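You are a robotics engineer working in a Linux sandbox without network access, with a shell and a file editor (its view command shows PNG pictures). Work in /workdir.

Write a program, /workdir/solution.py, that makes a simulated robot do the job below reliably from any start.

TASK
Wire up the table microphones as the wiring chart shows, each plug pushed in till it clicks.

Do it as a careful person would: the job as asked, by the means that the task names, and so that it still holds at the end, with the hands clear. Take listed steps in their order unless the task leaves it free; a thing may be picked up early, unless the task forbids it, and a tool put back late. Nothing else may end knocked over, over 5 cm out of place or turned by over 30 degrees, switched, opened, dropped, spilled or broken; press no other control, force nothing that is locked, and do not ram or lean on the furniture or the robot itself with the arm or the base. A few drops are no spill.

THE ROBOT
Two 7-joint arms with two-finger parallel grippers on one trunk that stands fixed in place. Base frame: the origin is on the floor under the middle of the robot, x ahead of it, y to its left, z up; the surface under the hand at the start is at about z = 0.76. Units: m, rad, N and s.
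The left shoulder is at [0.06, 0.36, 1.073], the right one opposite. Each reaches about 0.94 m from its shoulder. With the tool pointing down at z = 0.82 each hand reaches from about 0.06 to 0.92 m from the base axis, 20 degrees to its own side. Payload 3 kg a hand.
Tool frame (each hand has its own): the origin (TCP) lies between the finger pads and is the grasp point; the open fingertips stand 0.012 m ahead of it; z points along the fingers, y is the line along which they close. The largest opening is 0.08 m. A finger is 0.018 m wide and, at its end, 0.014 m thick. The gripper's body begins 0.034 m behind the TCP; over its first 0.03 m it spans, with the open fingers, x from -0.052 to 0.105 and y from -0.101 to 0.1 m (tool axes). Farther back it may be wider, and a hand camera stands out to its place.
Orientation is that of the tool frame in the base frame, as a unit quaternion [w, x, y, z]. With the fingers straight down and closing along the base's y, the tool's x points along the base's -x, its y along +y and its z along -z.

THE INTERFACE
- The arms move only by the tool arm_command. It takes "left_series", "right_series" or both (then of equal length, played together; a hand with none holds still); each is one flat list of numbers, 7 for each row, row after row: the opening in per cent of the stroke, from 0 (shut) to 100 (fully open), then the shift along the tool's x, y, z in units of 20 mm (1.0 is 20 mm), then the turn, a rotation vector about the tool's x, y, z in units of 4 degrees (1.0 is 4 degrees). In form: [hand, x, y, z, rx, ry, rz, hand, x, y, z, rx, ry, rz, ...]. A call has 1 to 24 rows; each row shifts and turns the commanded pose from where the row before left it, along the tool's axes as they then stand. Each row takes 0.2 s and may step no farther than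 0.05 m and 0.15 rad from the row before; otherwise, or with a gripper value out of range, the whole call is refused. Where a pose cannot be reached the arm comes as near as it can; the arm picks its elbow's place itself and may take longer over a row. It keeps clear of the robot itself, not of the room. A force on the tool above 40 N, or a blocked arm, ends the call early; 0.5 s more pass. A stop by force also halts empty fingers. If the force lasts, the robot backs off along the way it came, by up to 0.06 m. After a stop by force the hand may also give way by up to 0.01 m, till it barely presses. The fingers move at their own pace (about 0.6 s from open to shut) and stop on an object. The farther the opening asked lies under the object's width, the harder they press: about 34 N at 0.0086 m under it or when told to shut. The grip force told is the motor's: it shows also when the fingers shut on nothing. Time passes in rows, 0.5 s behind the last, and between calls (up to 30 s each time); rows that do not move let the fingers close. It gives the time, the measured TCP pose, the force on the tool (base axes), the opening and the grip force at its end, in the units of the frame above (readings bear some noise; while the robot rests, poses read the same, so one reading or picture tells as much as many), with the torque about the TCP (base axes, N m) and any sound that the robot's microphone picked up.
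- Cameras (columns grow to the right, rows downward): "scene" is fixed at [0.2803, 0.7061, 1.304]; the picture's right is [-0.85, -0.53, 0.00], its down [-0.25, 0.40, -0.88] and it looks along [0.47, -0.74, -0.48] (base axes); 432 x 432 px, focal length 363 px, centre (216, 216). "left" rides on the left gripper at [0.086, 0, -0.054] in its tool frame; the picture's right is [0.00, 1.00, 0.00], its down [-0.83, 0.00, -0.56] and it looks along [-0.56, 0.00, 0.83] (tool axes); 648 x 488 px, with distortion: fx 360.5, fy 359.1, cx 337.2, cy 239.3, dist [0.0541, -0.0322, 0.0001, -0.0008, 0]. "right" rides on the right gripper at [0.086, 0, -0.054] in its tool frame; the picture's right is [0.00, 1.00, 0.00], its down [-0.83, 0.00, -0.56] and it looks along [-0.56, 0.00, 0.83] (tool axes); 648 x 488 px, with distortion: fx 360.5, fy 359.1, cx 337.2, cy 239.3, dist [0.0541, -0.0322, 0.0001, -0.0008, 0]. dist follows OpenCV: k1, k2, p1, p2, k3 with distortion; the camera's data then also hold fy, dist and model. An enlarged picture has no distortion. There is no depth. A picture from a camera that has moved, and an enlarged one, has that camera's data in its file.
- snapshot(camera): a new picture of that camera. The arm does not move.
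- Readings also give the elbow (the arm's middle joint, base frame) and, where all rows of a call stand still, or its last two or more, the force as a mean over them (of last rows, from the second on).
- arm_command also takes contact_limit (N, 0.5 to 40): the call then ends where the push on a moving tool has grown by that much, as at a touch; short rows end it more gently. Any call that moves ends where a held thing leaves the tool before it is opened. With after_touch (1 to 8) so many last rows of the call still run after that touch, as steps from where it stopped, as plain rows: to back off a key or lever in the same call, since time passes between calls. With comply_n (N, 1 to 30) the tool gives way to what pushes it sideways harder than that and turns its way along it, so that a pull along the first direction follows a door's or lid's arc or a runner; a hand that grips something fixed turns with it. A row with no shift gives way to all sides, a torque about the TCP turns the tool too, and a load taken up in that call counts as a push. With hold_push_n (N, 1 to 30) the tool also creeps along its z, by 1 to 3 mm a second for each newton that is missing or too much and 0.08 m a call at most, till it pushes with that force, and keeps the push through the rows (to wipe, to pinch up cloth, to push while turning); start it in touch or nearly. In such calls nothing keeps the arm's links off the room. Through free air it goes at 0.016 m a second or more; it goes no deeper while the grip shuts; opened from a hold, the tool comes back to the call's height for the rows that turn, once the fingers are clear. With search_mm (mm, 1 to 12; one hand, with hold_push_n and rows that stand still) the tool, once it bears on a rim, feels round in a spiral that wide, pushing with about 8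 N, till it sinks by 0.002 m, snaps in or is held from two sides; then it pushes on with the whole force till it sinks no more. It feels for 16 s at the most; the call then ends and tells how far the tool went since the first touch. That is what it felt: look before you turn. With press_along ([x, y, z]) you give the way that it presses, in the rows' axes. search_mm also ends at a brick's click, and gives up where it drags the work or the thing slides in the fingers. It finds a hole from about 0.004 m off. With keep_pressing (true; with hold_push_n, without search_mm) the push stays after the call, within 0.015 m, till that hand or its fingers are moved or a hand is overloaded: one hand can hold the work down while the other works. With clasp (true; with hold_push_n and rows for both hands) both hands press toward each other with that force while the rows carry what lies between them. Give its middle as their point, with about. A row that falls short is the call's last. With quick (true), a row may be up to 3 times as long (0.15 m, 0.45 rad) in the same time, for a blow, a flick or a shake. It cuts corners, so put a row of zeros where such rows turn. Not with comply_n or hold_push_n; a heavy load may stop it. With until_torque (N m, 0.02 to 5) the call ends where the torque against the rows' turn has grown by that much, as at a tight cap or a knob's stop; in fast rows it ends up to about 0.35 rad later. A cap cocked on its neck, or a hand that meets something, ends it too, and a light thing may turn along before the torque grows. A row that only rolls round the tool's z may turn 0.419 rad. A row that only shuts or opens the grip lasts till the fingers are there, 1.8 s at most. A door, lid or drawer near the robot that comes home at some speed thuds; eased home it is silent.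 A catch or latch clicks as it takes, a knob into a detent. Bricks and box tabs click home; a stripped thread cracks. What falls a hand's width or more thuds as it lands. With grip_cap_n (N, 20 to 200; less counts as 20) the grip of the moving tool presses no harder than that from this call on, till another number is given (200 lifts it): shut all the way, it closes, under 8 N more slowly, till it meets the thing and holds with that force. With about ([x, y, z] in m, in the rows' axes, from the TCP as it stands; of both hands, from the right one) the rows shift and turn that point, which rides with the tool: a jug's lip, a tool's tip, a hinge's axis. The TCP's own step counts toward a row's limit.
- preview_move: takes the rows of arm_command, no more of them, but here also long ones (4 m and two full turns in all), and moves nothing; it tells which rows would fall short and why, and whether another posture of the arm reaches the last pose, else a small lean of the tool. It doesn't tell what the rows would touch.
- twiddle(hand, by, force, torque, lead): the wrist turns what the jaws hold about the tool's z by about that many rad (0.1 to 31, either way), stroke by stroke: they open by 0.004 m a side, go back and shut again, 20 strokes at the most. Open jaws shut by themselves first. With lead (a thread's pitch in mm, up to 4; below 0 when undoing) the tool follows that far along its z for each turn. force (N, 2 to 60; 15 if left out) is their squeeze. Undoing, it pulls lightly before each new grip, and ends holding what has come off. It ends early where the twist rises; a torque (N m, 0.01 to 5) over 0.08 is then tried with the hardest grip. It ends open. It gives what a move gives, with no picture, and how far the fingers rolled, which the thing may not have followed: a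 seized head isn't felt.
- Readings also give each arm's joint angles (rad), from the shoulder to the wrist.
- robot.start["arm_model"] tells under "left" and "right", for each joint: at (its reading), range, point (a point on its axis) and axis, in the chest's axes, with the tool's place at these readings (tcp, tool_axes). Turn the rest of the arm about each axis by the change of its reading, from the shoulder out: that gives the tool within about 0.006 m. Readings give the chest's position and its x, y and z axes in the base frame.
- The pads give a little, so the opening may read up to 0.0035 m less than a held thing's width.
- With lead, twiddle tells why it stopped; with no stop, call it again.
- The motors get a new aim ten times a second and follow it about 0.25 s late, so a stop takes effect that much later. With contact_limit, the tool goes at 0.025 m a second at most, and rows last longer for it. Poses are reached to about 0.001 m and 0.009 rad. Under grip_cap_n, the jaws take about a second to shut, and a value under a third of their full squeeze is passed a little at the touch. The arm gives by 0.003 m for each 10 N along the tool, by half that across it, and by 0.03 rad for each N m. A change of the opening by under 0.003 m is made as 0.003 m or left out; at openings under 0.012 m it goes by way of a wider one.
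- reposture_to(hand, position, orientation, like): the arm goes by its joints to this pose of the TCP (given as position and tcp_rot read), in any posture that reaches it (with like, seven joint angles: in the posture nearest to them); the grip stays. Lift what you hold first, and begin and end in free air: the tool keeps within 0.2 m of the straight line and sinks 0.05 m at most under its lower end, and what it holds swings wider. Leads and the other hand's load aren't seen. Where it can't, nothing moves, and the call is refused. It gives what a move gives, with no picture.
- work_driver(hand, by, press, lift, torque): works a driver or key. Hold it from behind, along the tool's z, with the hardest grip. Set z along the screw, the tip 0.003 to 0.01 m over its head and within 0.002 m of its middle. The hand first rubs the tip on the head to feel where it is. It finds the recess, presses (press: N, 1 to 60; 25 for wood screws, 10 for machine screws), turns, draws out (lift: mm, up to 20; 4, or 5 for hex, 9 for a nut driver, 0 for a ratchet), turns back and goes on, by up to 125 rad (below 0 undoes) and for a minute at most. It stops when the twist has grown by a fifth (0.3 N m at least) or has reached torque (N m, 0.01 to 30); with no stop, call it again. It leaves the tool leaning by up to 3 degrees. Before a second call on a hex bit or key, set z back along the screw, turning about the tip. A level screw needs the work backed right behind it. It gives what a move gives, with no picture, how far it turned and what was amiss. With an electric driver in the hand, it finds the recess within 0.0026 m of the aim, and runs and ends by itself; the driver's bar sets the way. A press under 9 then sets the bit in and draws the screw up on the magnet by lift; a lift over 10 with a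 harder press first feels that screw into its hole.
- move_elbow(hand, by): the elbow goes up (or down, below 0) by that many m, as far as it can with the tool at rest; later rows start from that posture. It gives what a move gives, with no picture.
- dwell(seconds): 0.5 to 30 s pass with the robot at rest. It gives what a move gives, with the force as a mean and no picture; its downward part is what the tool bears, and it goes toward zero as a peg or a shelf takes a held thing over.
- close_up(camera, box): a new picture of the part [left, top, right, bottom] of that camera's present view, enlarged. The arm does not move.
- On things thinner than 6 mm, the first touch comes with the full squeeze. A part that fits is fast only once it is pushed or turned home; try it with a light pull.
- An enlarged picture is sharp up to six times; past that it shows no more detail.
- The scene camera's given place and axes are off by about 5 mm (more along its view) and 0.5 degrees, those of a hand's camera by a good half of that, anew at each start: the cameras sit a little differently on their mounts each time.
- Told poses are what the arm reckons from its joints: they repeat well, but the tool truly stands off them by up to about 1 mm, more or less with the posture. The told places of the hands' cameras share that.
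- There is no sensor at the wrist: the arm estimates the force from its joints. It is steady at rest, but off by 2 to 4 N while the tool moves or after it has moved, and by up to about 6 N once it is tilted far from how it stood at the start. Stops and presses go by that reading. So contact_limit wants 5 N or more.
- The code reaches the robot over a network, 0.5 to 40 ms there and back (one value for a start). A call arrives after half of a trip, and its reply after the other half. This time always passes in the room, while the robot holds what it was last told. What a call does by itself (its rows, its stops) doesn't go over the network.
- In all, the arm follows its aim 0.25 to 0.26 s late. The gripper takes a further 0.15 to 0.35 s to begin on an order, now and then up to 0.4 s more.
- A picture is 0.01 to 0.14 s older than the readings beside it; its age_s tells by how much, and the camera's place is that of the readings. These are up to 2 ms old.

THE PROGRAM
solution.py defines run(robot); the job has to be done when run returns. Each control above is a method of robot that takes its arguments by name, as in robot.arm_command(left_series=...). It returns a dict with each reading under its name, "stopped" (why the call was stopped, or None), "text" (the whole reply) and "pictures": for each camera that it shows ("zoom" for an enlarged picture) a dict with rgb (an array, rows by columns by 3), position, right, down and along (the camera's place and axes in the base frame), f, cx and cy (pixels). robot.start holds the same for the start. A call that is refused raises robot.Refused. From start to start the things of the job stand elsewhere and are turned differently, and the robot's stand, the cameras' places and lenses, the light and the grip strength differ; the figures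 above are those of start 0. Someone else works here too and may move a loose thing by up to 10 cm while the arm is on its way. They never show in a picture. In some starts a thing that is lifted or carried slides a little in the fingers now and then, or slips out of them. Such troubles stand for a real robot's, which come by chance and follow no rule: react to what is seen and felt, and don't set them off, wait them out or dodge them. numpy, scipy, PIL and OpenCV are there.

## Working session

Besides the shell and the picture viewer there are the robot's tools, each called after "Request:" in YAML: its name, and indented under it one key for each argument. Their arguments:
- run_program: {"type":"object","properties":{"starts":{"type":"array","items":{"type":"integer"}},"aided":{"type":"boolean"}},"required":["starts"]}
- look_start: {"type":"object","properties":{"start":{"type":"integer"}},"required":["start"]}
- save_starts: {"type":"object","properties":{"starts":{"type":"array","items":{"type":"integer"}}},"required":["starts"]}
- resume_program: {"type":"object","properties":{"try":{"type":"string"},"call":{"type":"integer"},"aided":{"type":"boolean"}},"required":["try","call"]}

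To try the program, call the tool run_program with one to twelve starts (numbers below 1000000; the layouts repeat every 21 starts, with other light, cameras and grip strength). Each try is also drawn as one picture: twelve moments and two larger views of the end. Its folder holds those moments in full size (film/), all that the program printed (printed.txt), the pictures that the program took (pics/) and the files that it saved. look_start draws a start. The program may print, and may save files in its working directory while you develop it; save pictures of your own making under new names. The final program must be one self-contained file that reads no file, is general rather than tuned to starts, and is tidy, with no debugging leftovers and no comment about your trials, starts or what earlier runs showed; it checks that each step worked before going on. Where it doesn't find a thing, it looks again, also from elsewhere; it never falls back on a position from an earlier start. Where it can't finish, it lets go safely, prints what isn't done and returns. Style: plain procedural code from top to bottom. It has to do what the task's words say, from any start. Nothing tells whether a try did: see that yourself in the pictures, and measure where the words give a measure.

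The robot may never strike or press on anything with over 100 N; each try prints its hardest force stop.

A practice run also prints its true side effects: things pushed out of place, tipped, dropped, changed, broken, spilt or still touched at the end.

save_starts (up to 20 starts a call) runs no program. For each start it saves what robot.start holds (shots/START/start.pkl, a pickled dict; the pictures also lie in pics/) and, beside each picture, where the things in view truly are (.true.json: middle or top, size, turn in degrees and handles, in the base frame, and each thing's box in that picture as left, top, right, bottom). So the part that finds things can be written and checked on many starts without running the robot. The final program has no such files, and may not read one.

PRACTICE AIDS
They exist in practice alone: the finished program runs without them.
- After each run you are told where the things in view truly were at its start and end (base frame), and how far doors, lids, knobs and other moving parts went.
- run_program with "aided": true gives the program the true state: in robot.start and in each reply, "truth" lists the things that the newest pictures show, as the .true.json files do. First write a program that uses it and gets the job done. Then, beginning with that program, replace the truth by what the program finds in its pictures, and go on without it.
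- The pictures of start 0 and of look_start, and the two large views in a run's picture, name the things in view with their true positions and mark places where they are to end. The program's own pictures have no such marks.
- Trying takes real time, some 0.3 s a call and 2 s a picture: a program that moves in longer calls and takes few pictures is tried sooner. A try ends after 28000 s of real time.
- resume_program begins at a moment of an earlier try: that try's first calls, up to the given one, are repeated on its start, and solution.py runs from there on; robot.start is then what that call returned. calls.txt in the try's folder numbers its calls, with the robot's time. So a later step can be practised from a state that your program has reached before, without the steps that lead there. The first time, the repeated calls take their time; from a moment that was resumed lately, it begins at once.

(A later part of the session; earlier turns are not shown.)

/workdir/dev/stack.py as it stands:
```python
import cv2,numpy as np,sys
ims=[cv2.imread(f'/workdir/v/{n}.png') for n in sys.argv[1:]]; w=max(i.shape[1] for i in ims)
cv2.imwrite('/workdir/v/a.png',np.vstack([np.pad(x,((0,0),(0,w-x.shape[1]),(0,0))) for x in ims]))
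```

View /workdir/runs/047_start111/film.png

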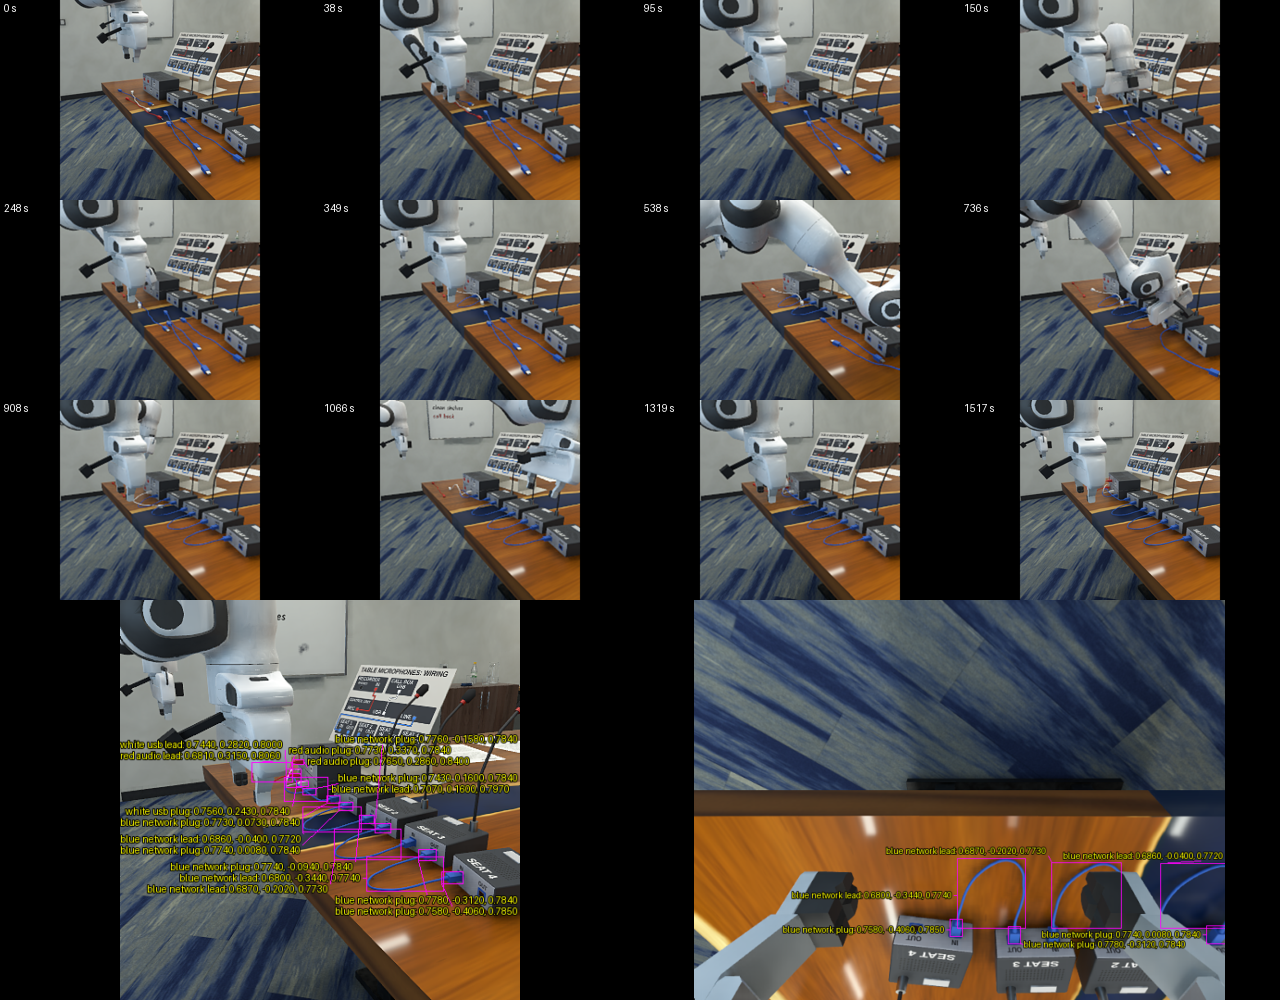

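```bash
cd /workdir && cat dev/maps.py && python dev/maps.py 047_start111 8,13,17,22,26,31,35,40,45,51,58,141,146,153,158,176 2 0.6 2>&1 | tail -3
```

```text
# maps.py RUN [regex on first view number] : true-colour top views of each scan
import sys,re; sys.path.insert(0,'/workdir/dev')
from data import *
g=load_src('a','b','c','d'); S=g['state']
r=glob.glob(f'/workdir/runs/{sys.argv[1]}')[0]; want=[int(x) for x in sys.argv[2].split(',')]; cols=int(sys.argv[3]) if len(sys.argv)>3 else 2
fs={int(f.split('/')[-1][1:4]):f for f in glob.glob(r+'/v*.pkl')}
ims=[]
for n in want:
    V=[]; k=n
    while k in fs and fs[k].endswith('_over.pkl') and len(V)<6: V.append(loadv(fs[k])); k-=1
    ys=[v['origin'][1] for v in V]
    x,y=np.meshgrid(np.arange(0.90,0.48,-0.001),np.arange(max(ys)+0.22,min(ys)-0.25,-0.001),indexing='ij'); P=np.dstack([x,y,0*x+0.765])
    best=np.full(x.shape,9.0); im=np.zeros(x.shape+(3,),np.uint8)
    for v in V:
        px=g['project'](v,P); d=np.where(g['sample'](g['clear_of_fingers'](v),px)>.99,np.linalg.norm(P-v['origin'],axis=-1),9); m=d<best
        im[m]=g['sample'](v['rgb'],px)[m]; best=np.minimum(best,d)
    cv2.putText(im,f"v{n} t{V[0]['t']:.0f} y0={max(ys)+0.22:.2f}",(4,410),0,0.6,(0,255,0),2); ims.append(im)
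sheet(ims,cols,scale=float(sys.argv[4]) if len(sys.argv)>4 else 0.8)
```

View /workdir/v/a.png

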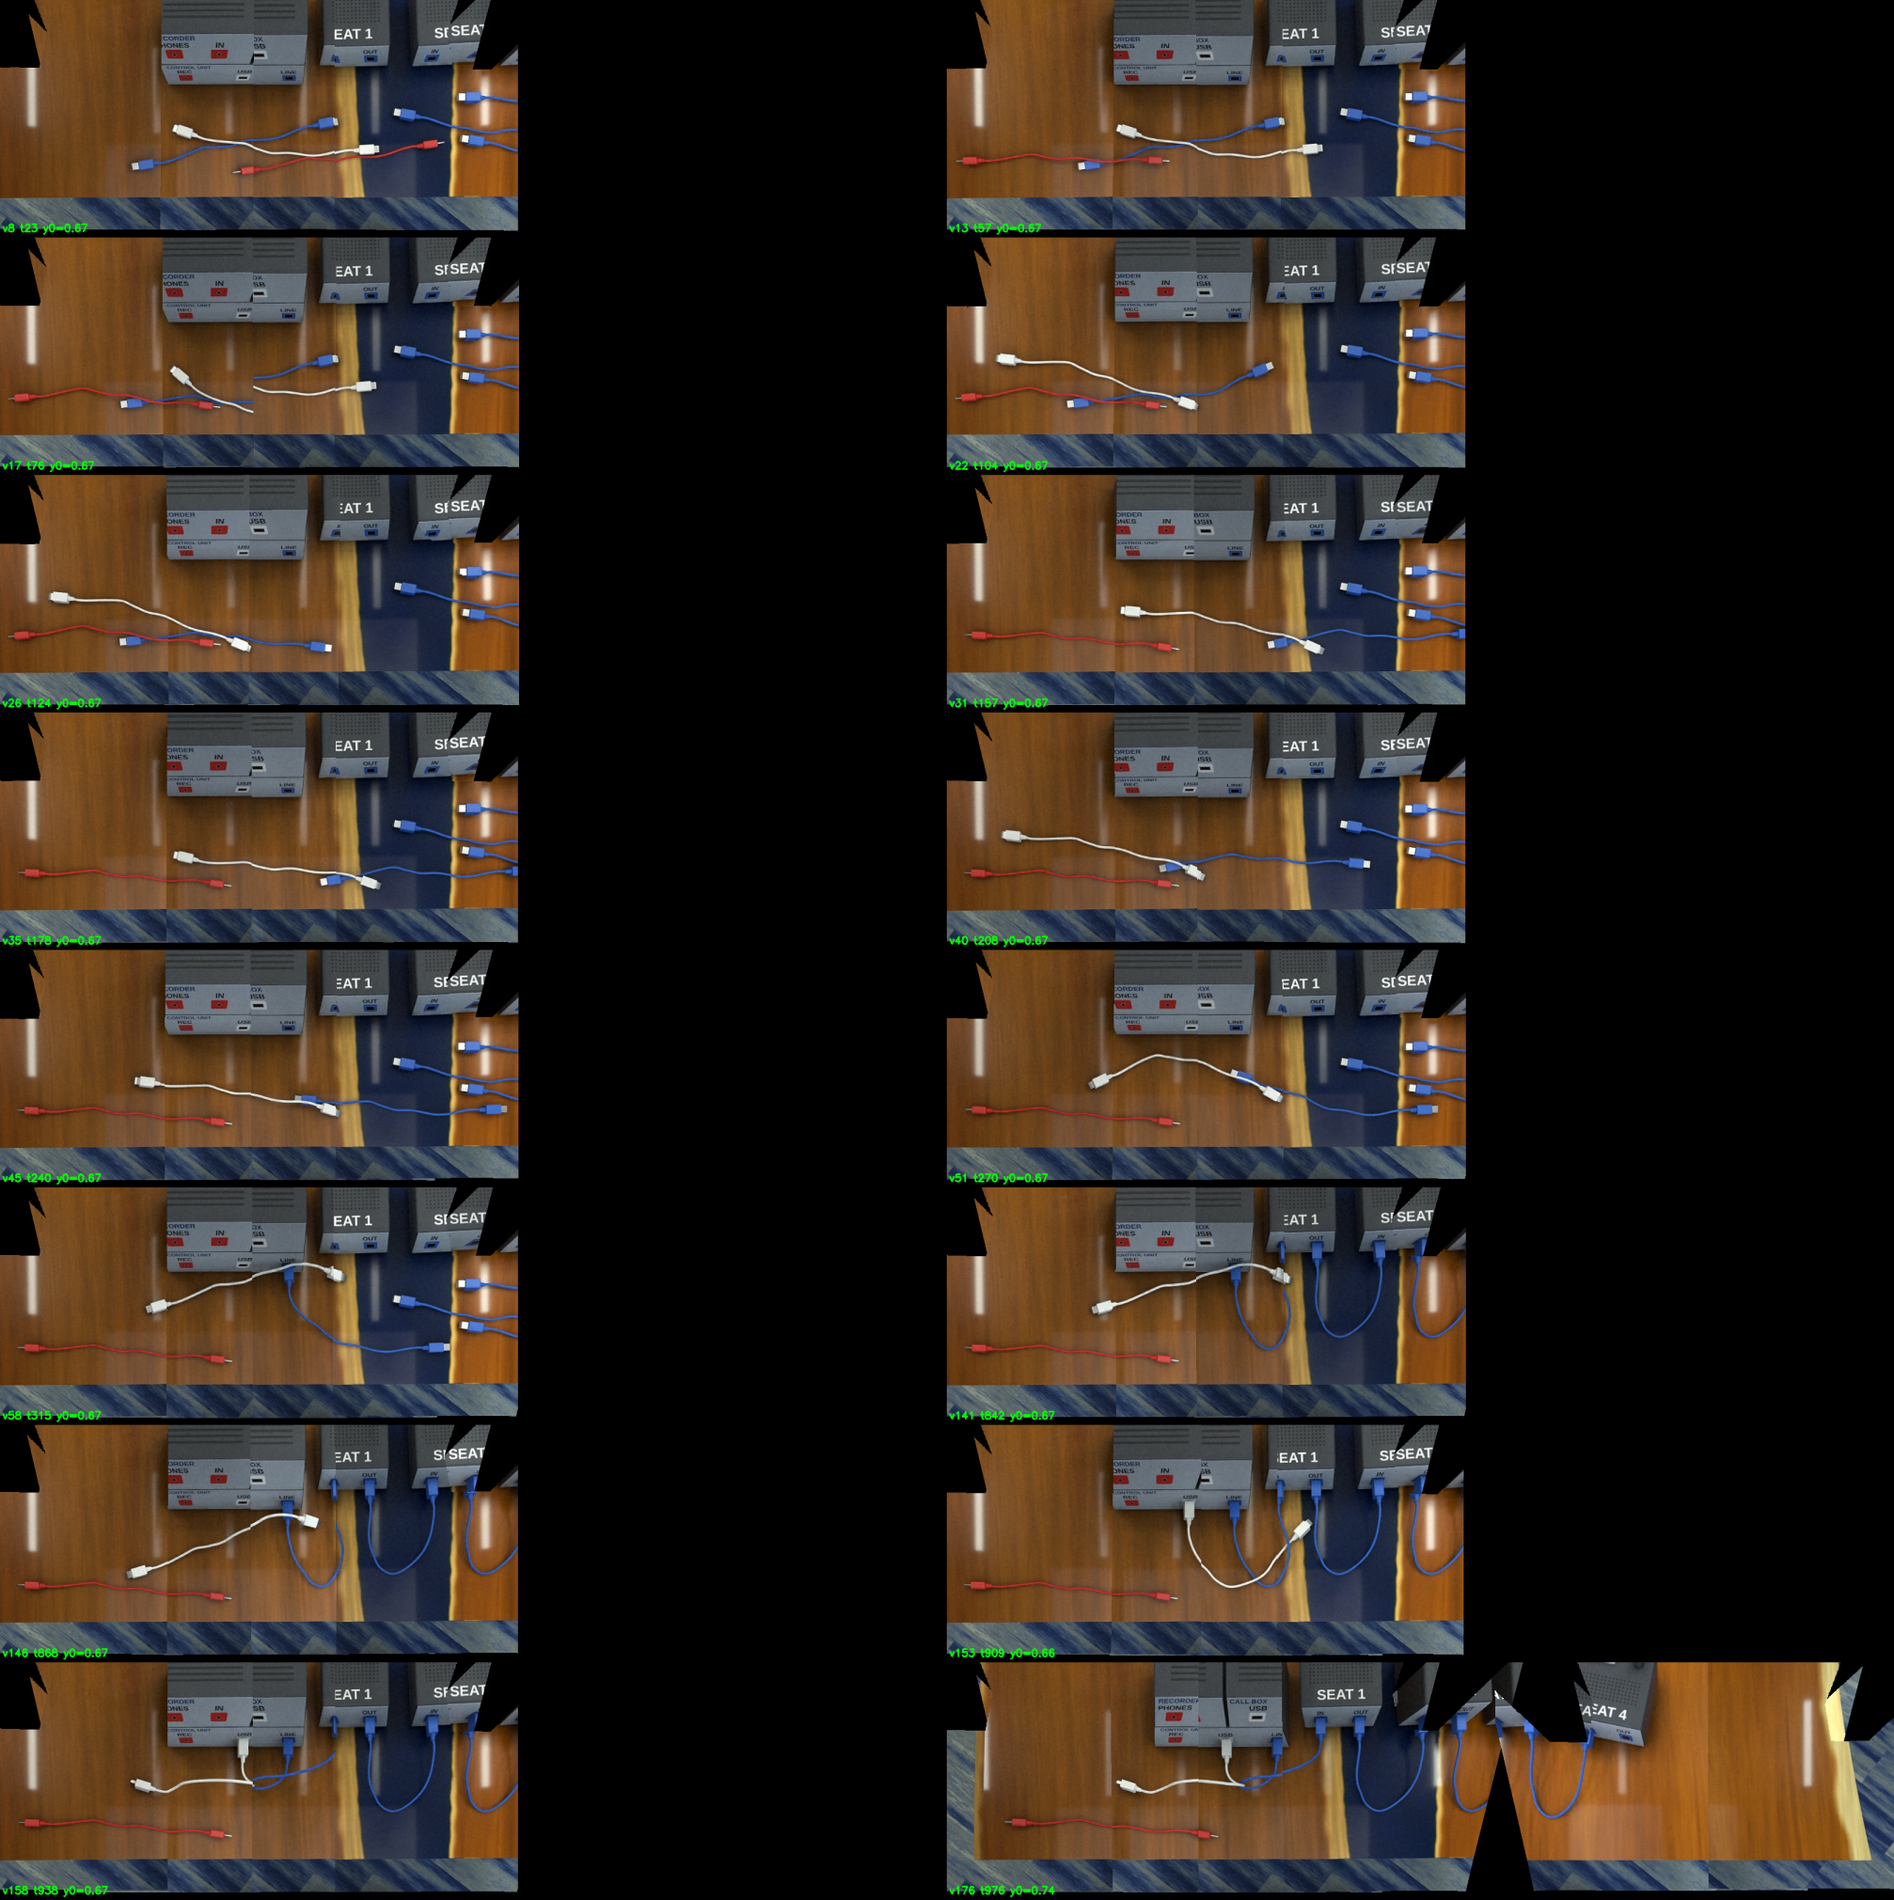

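```bash
cd /workdir && python dev/lg.py '047_start101' 2>/dev/null | cut -c1-200 | head -90
```

```text
== 047_start101

[26|8|c18] CLEAR move c7 0.57,0.34,98 L20 > 0.72,0.58,72 way2
[57|13|c40] CLEAR move c13 0.61,0.47,93 L20 > 0.59,0.67,95
[88|18|c62] move c13 0.75,0.00,-82 L10r > 0.64,-0.17,-96
[118|23|c82] LINE L30 c5 @0.66,0.15,87 t8.5 push 0:10 2:9 4:10*
[161|30|c114] S1 IN L30 c4 @0.64,-0.07,-93 t6.9 |side34 -1,-0.1,-1 sq6:-8/-14.9 g12 STOP( the force on the tool passed its limit at 44) sq7:-6/-14.5 g0 |side35 7,0.7,-0 sq4:-11/-14.4 g15 STOP40 sq5:-1
[237|39|c175] S1 OUT R20 c3 @0.65,-0.02,93 t3.6>5.1>6.4 |side43 1,-0.2,2 sq8:-3/12.6*
[309|47|c227] S2 IN R20 c2 @0.66,-0.19,-86 t4.4>5.7 |side51 -0,-0.9,4 sq6:-7/-13.2 g12 STOP40 sq7:-9/-14.4 g0 |side52 6,0.8,1 sq4:-11/-12.8 g15 STOP( the force on the tool passed its limit at 42) sq5:
[398|57|c305] CLEAR move c6 0.75,-0.47,-80 R10rt > 0.64,-0.64,-97
[430|62|c328] S2 OUT R20 c3 @0.58,-0.11,94 |sock 4,2,-2 t7.1 |side66 0,0.2,2 sq6:-6/15.2*
[488|70|c374] S3 IN R20 c1 @0.60,-0.33,-100 t8.9 |side74 2,-0.5,-1 sq5:-8/-13.1*
[545|78|c418] S3 OUT R20 c2 @0.66,-0.32,87 t7.5 |side82 2,0.0,0 sq6:-7/15.6*
[602|86|c460] S4 IN R20 c2 @0.64,-0.50,-92 t6.4 |side90 -1,-0.4,-0 sq8:-5/-14.5 g12 STOP40 sq9:-6/-14.5 g0 |side91 10,1.0,2 sq6:-9/-13.7 g11 STOP( the force on the tool passed its limit at 52) sq7:-5/
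[681|95|c524] CLEAR move c18 0.73,0.59,72 L20 > 0.66,0.62,83
[710|100|c547] CLEAR move c19 0.66,0.63,83 L20 > 0.64,0.67,88
[735|105|c567] move c16 0.65,0.35,-73 L10r > 0.61,-0.04,-89 |hov 0.36 |landed 11.2 |hov 0.36 |landed 11.5 |hov 0.37 |landed 11.2
[770|112|c596] rake c21.7 left .62 .37 .77 .66 .39 .77
[789|116|c608] rake c20.8 left .69 .40 .77 .61 .36 .77
[809|120|c620] USB L30 c14 @0.60,0.34,-93 |landed 9.0 |landed 9.1 |landed 8.8
[850|128|c651] USB L30b c18 @0.60,0.34,-90 |landed 10.9 |landed 10.7 |landed 10.8
[890|136|c682] rake c20.3 left .58 .38 .77 .63 .39 .77
[906|140|c693] rake c22.0 left .58 .41 .77 .63 .42 .77
[926|144|c706] rake c23.1 left .58 .44 .77 .63 .44 .77
[943|148|c718] move c21 0.63,0.34,-112 L10 > 0.61,-0.04,-90 |landed 7.7 |landed 7.7 |landed 7.8
[980|155|c747] USB L30 c24 @0.60,0.66,108 way1 t4.3 push 2:12 3:14 5:13*
[1024|162|c781] NONE
[1041|170|c798] NONE
[1059|178|c815] call box USB L20 c13 @0.51,0.17,-127 |hov 0.17
[1081|184|c828] NONE
[1101|192|c846] NONE
[1120|200|c863] call box USB L10 c17 @0.52,0.17,-127 |hov 0.15
[1141|206|c876] NONE
[1158|214|c894] NONE
[1173|218|c903] REC L30 c5 @0.61,0.35,-116 |hov 0.40 way2 t6.3 push 2:13 4:11 6:11*
[1214|225|c936] recorder IN L20 c0 @0.60,0.61,78 t4.2 push 4:17 6:17 8:18*
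[1263|236|c981] NONE
[1282|244|c999] NONE
[1300|252|c1016] rake c11.6 left .55 .25 .77 .59 .22 .77
[1321|256|c1029] NONE
[1343|264|c1047] NONE
[1363|272|c1064] rake c12.7 left .57 .26 .77 .61 .23 .77
[1384|276|c1076] NONE
[1402|284|c1093] NONE
[1421|292|c1110] rake c14.2 left .54 .23 .77 .57 .19 .77
[1441|296|c1122] NONE
[1460|304|c1139] NONE
[1481|312|c1156] rake c15.9 left .52 .21 .77 .55 .17 .77
[1502|316|c1168] NONE
[1520|324|c1185] NONE
[1541|332|c1202] rake c15.8 left .58 .28 .77 .62 .25 .77
[1562|336|c1214] NONE
[1579|344|c1231] NONE
[1600|352|c1248] call box USB L20 c12 @0.49,0.15,-133 |hov 0.10
[1621|358|c1261] NONE
[1639|366|c1278] NONE
[1660|374|c1295] NONE
[1684|382|c1313] NONE
[1707|390|c1331] rake c11.6 left .50 .19 .77 .53 .15 .77
[1727|394|c1343] NONE
[1747|402|c1360] NONE
[1766|410|c1377] rake c14.2 left .56 .24 .77 .60 .19 .77
[1788|414|c1389] NONE
[1810|422|c1407] NONE
[1832|430|c1424] rake c15.0 left .57 .26 .77 .60 .22 .77
[1852|434|c1436] NONE
[1870|442|c1453] NONE
[1890|450|c1470] call box USB L10 c16 @0.50,0.15,-127 |hov 0.09
[1910|456|c1483] NONE
[1929|464|c1500] NONE
[1949|472|c1517] rake c16.7 left .50 .19 .77 .53 .15 .77
[1969|476|c1529] NONE
[1988|484|c1546] NONE
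[2009|492|c1563] call box USB L10 c16 @0.49,0.16,-139 |hov 0.17
[2031|498|c1576] NONE
[2049|506|c1593] NONE |END ['call box USB']
```

```bash
cd /workdir && python dev/maps.py 047_start101 8,13,18,23,30,95,100,105,112,116,120,136,155,162,218,236 3 0.62 2>&1 | tail -3
```

```text
(no output)
```

View /workdir/v/a.png

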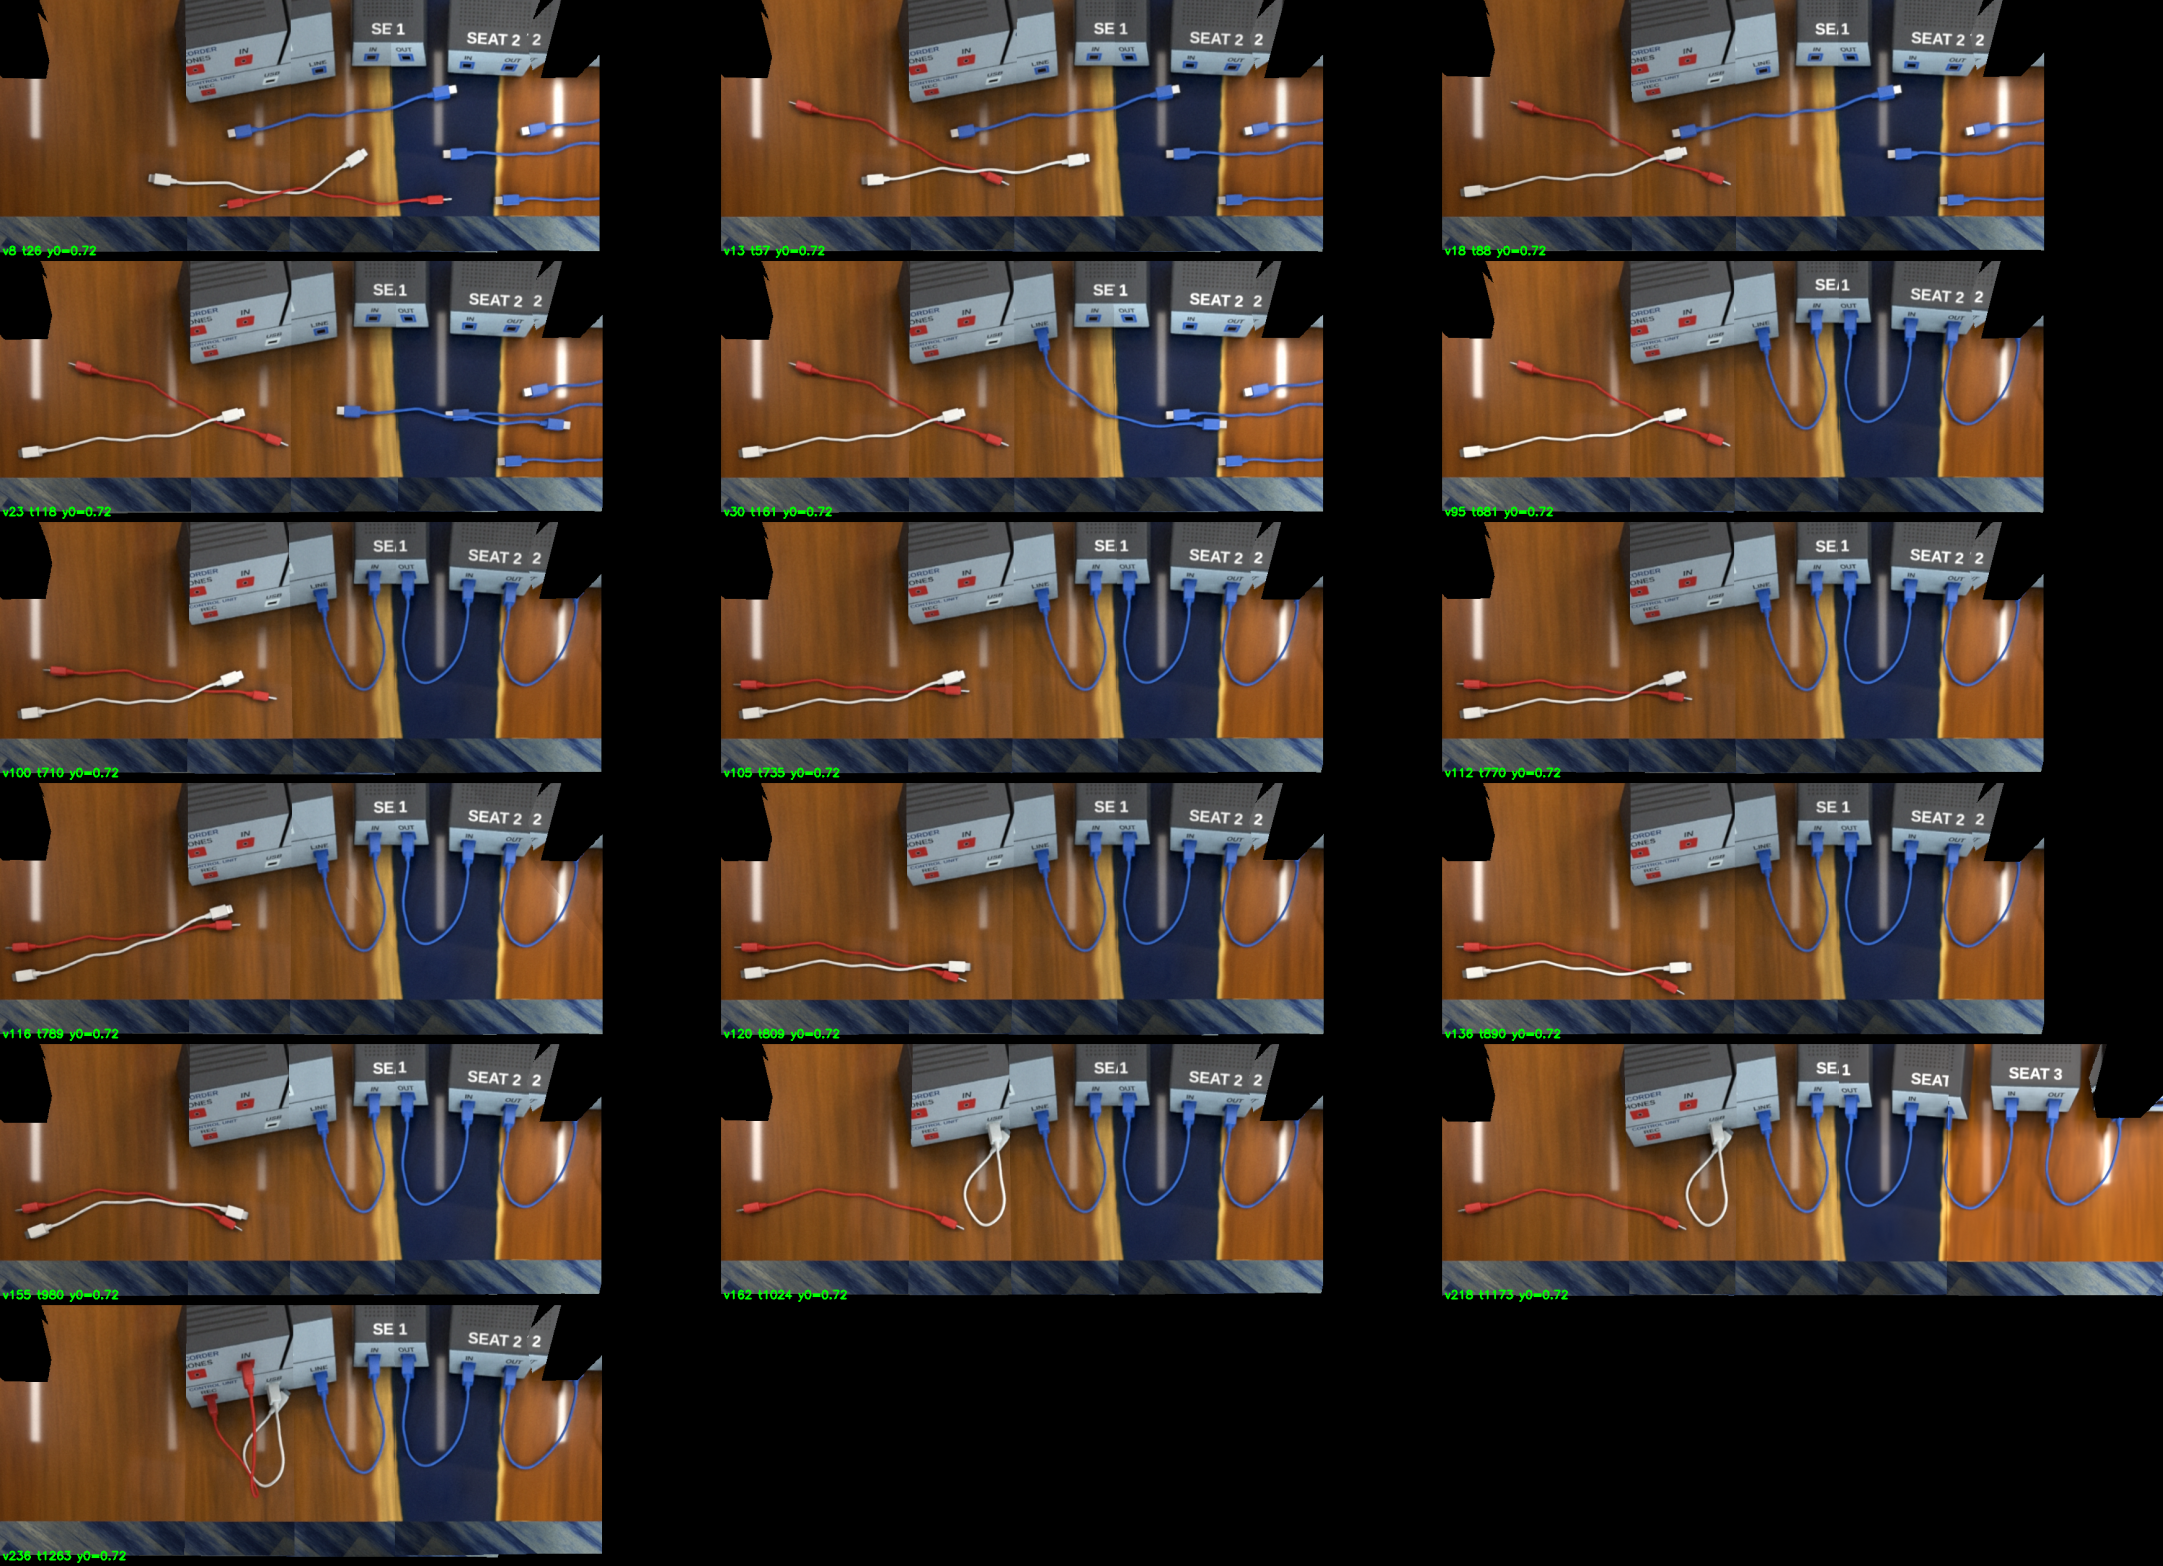

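```bash
cd /workdir && for s in 74 75 79; do python dev/lg.py "047_start$s" 2>/dev/null | cut -c1-170 ; done
```

```text
== 047_start74

[24|8|c18] CLEAR move c5 0.59,0.40,90 L20 > 0.61,0.68,88
[54|13|c38] CLEAR move c6 0.64,0.40,88 L20 > 0.66,0.61,88 way2
[84|18|c59] rake c11.2 left .71 .22 .77 .66 .21 .77
[106|22|c71] LINE L30 c4 @0.68,0.30,70 t7.4 push 3:8 4:9 6:9*
[146|29|c104] S1 IN L20 c1 @0.71,-0.03,-50 t8.0 |side33 -1,0.9,-0 sq7:-6/-15.6*
[210|37|c151] CLEAR move c3 0.60,-0.37,-90 R20 > 0.61,-0.51,-89
[240|42|c173] S2 IN R20 c3 @0.66,-0.02,87 t3.4>3.4>5.6 |side46 -0,3.1,-0 sq6:-7/-13.9*
[301|50|c220] S1 OUT R20 c1 @0.64,-0.27,-92 t4.1>5.3>7.1 |side54 -0,1.8,-1 sq10:-1/12.3*
[379|58|c273] CLEAR move c2 0.62,-0.52,-87 R20 > 0.66,-0.59,-82
[406|63|c292] move c7 0.74,-0.14,86 R10r > 0.61,0.03,101
[441|68|c314] S3 IN R20 c1 @0.66,-0.29,-82 t5.9 |side72 -2,1.2,-0 sq7:-6/-14.4 g5 STOP40 sq8:-4/-14.1 g5 |side73 8,2.1,1 sq2:-12/-13.8*
[513|77|c369] S2 OUT R20 c0 @0.61,0.04,97 t6.0 |side81 -1,1.3,2 sq10:-1/13.9 g10 |side82 12,0.1,-1 sq2:-12/13.8*
[594|86|c431] S3 OUT R20 c1 @0.61,-0.27,100 t3.7>5.6 |side90 -2,1.7,0 sq9:-3/14.7*
[661|94|c481] S4 IN R20 c1 @0.65,-0.50,-88 t5.6 |side98 -1,1.6,0 sq6:-6/-14.2*
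[718|102|c526] USB L30 c4 @0.63,0.28,-98 way1 t1.4 push 2:14 3:16 6:13*
[764|109|c561] call box USB L20 c1 @0.63,0.51,83 way2 t-0.6 t-0.9 t1.5 t1.6 t-0.6 t-1.3 t-0.0 |LAY DOWN
[831|116|c619] NONE
[849|124|c636] rake c5.4 left .73 .25 .77 .7 .31 .77
[874|128|c649] NONE
[892|136|c666] NONE
[912|144|c683] rake c11.4 left .58 .41 .77 .65 .42 .77
[932|148|c695] NONE
[949|156|c712] NONE
[969|164|c729] rake c14.4 left .71 .33 .77 .67 .27 .77
[991|168|c741] rake c14.5 left .69 .28 .77 .66 .24 .77
[1010|172|c753] call box USB L20 c7 @0.68,0.20,-77 way1 t1.7 push 2:13 4:12 6:12*
[1049|179|c784] move c8 0.66,0.36,-98 L10rt > 0.61,0.18,-91
[1078|184|c805] REC L30 c3 @0.62,0.50,92 t4.9 push 3:14 4:18 7:13*
[1117|191|c839] recorder IN L20 c0 @0.61,0.15,-63 t5.5 push 1:10 3:10 5:10* |END []
== 047_start75

[24|8|c18] CLEAR move c5 0.65,0.40,68 L20 > 0.64,0.67,89
[55|13|c40] CLEAR move c5 0.67,0.34,80 L20 > 0.68,0.59,87 way2
[85|18|c62] move c10 0.76,0.12,-78 L10r > 0.64,-0.17,-96
[116|23|c82] CLEAR move c3 0.68,0.56,83 L20 > 0.72,0.60,77
[145|28|c104] LINE L30 c3 @0.66,0.16,86 w14.6 t4.6 push 2:11 4:12 6:11*
[183|35|c136] S1 IN L20 c1 @0.65,-0.05,-98 t5.8 |side39 -1,-1.9,3 sq7:-8/-14.6 g15 STOP40 sq8:-6/-14.1 g0 |side40 8,0.3,1 sq4:-11/-14.6 g16 STOP( the force on the tool pa
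[298|46|c236] CLEAR move c4 0.74,-0.38,-83 R10r > 0.66,-0.63,-95 w15.4
[327|51|c256] CLEAR move c3 0.66,-0.63,-93 R20 > 0.61,-0.70,-107
[356|56|c276] CLEAR move c4 0.70,-0.10,87 R20 > 0.61,0.18,96
[387|61|c297] spares0/2
[405|69|c314] spares0/2 move c8 0.63,-0.48,-86 R20 > 0.70,-0.52,-79
[438|74|c337] spares1/2
[456|82|c354] spares0/2 S1 OUT R20 c3 @0.64,-0.20,102 |sock 12,1,-4 t4.1>5.3>7.9 |side86 1,-0.4,1 sq6:-6/13.3*
[525|90|c402] spares0/2 S2 IN R20 c0 @0.65,-0.18,-90 t7.3 |side94 0,-0.1,-1 sq6:-6/-13.4*
[581|98|c447] spares0/1
[599|106|c464] spares0/1 move c7 0.58,-0.44,-94 R20 > 0.61,-0.51,-90
[632|111|c486] CLEAR move c2 0.62,-0.51,-88 R20 > 0.64,-0.61,-86
[661|116|c508] S2 OUT R20 c3 @0.63,-0.16,-82 t7.2 |side120 1,0.2,-1 sq8:-2/14.4*
[718|124|c551] S3 IN R20 c0 @0.62,0.14,104 t4.8>4.9>6.7 |side128 2,-0.3,1 sq7:-6/-13.6 g10 STOP( the force on the tool passed its limit at 42) sq8:-4/-13.2*
[776|132|c597] S3 OUT R20 c2 @0.62,-0.29,94 |sock 3,2,-2 t4.1>4.9>6.7 |side136 1,-0.1,0 sq8:-4/13.5*
[839|140|c647] S4 IN R20 c0 @0.64,-0.47,-103 t5.7 |side144 -0,-0.9,-1 sq9:-1/-12.9*
[907|148|c693] USB L30 c4 @0.65,0.28,-104 way1 t3.4 push 3:13 3:20 6:16*
[952|155|c728] call box USB L20 c0 @0.69,0.53,66 way3 t2.9 push 2:14 3:18 5:15*
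[988|162|c761] REC L30 c4 @0.63,0.35,-93 t0.7 push 8:14 10:14 12:13*
[1027|169|c794] recorder IN L20 c0 @0.64,0.61,74 t5.3 push 2:15 4:12 6:12* |END []
== 047_start79

[24|8|c18] CLEAR move c7 0.67,0.33,92 L10r > 0.61,0.67,94
[56|13|c41] CLEAR move c11 0.66,0.40,103 L10r > 0.75,0.64,88 w15.6 way4
[88|18|c63] rake c14.2 left .73 .2 .77 .64 .19 .77
[105|22|c75] move c13 0.70,0.16,-93 R10rt > 0.68,-0.26,-93 w15.6
[140|27|c97] CLEAR rake c17.9 left .71 .26 .77 .64 .25 .77
[159|31|c109] CLEAR move c10 0.65,0.32,78 L20 > 0.68,0.60,91 |landed 2.1 |landed 2.4 |landed 3.1
[196|38|c138] CLEAR move c18 0.65,0.32,78 L10 > 0.75,0.60,83 |landed 5.0 |landed 4.9 |landed 4.9
[234|45|c167] CLEAR rake c22.1 left .63 .19 .77 .68 .19 .77
[254|49|c179] CLEAR move c17 0.65,0.33,106 L10t > 0.68,0.61,91 |hov 0.36 way2
[285|54|c201] S1 IN L30b c10 @0.66,0.01,-88 |hov 0.35 t7.7 |side58 -2,0.4,-1 sq7:-6/-13.8*
[346|62|c246] rake c13.9 left .68 .26 .77 .63 .27 .77
[362|66|c257] rake c15.2 left .67 .24 .77 .63 .25 .77
[380|70|c269] LINE L30 c4 @0.68,0.33,57 |hov 0.42 w15.6 t5.3 push 3:14 3:20 3:24 |SHOULDERS push 2:13 3:12 5:12*
[435|78|c321] CLEAR move c3 0.74,-0.47,-83 R10r > 0.61,-0.61,-102 w15.6
[467|83|c344] CLEAR move c3 0.61,-0.61,-102 R20 > 0.75,-0.74,-79
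[496|88|c363] S1 OUT R30 c3 @0.60,-0.10,90 t4.3>5.9 |side92 -2,0.5,6 sq7:-4/10.1 g10 STOP40 sq8:-2/10.0*
[558|96|c410] S2 IN L30 c1 @0.62,-0.18,-98 t7.4 |side100 -2,1.0,1 sq6:-6/-13.4*
[625|104|c458] CLEAR move c4 0.75,-0.15,83 R10r > 0.61,-0.01,101
[658|109|c482] CLEAR move c2 0.73,-0.60,-77 R20 > 0.66,-0.74,-89
[688|114|c503] CLEAR move c2 0.64,-0.14,97 R20 > 0.61,0.03,93
[718|119|c523] CLEAR move c2 0.66,-0.57,-87 R20 > 0.75,-0.64,-70
[748|124|c545] CLEAR move c2 0.75,-0.64,-72 R20 > 0.75,-0.74,-76
[777|129|c567] CLEAR move c2 0.65,-0.15,103 R20 > 0.61,0.02,97
[808|134|c590] CLEAR move c2 0.72,-0.57,-77 R20 > 0.64,-0.67,-91
[839|139|c613] CLEAR move c1 0.64,-0.68,-92 R20 > 0.72,-0.74,-73
[870|144|c635] S2 OUT R20 c1 @0.64,-0.15,96 t4.5>5.3>6.7 |side148 0,1.1,0 sq7:-4/15.2*
[935|152|c683] S3 IN R20 c2 @0.66,-0.36,-108 t1.9>4.1>6.2 |side156 -1,1.7,-2 sq5:-7/-13.6*
[996|160|c729] S3 OUT R20 c1 @0.66,-0.31,113 t5.4>5.4>6.8 |side164 -1,1.1,0 sq7:-7/14.3 g12 STOP40 sq8:-5/14.1 g0 |side165 9,0.2,-2 sq3:-12/13.5*
[1074|169|c789] S4 IN R20 c0 @0.68,-0.52,-82 t6.2 |side173 -0,0.7,1 sq10:1/-13.2*
[1137|177|c834] move c10 0.66,0.28,-93 L10r > 0.59,0.00,-97
[1173|182|c858] USB L30b c8 @0.64,0.33,80 |landed 4.0 |landed 3.0 t2.1 push 3:10 5:12 6:13*
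[1227|191|c903] call box USB L20 c0 @0.60,0.04,-100 t1.9 push 3:16 6:15 7:18*
[1264|198|c937] REC L30 c4 @0.61,0.34,-107 t6.4 push 1:9 1:14 4:11*
[1306|205|c970] recorder IN L20 c0 @0.61,0.62,78 t6.2 push 1:10 2:13 4:12* |END []
```

```bash
cd /workdir && python dev/maps.py 047_start79 8,13,18,22,27,31,54,104,109,114,119,124,129,134,139 3 0.6 2>&1 | tail -3; cp v/a.png v/b.png; python dev/maps.py 047_start75 46,51,56,61,90,106 3 0.6; python dev/stack.py b a
```

```text
(no output)
```

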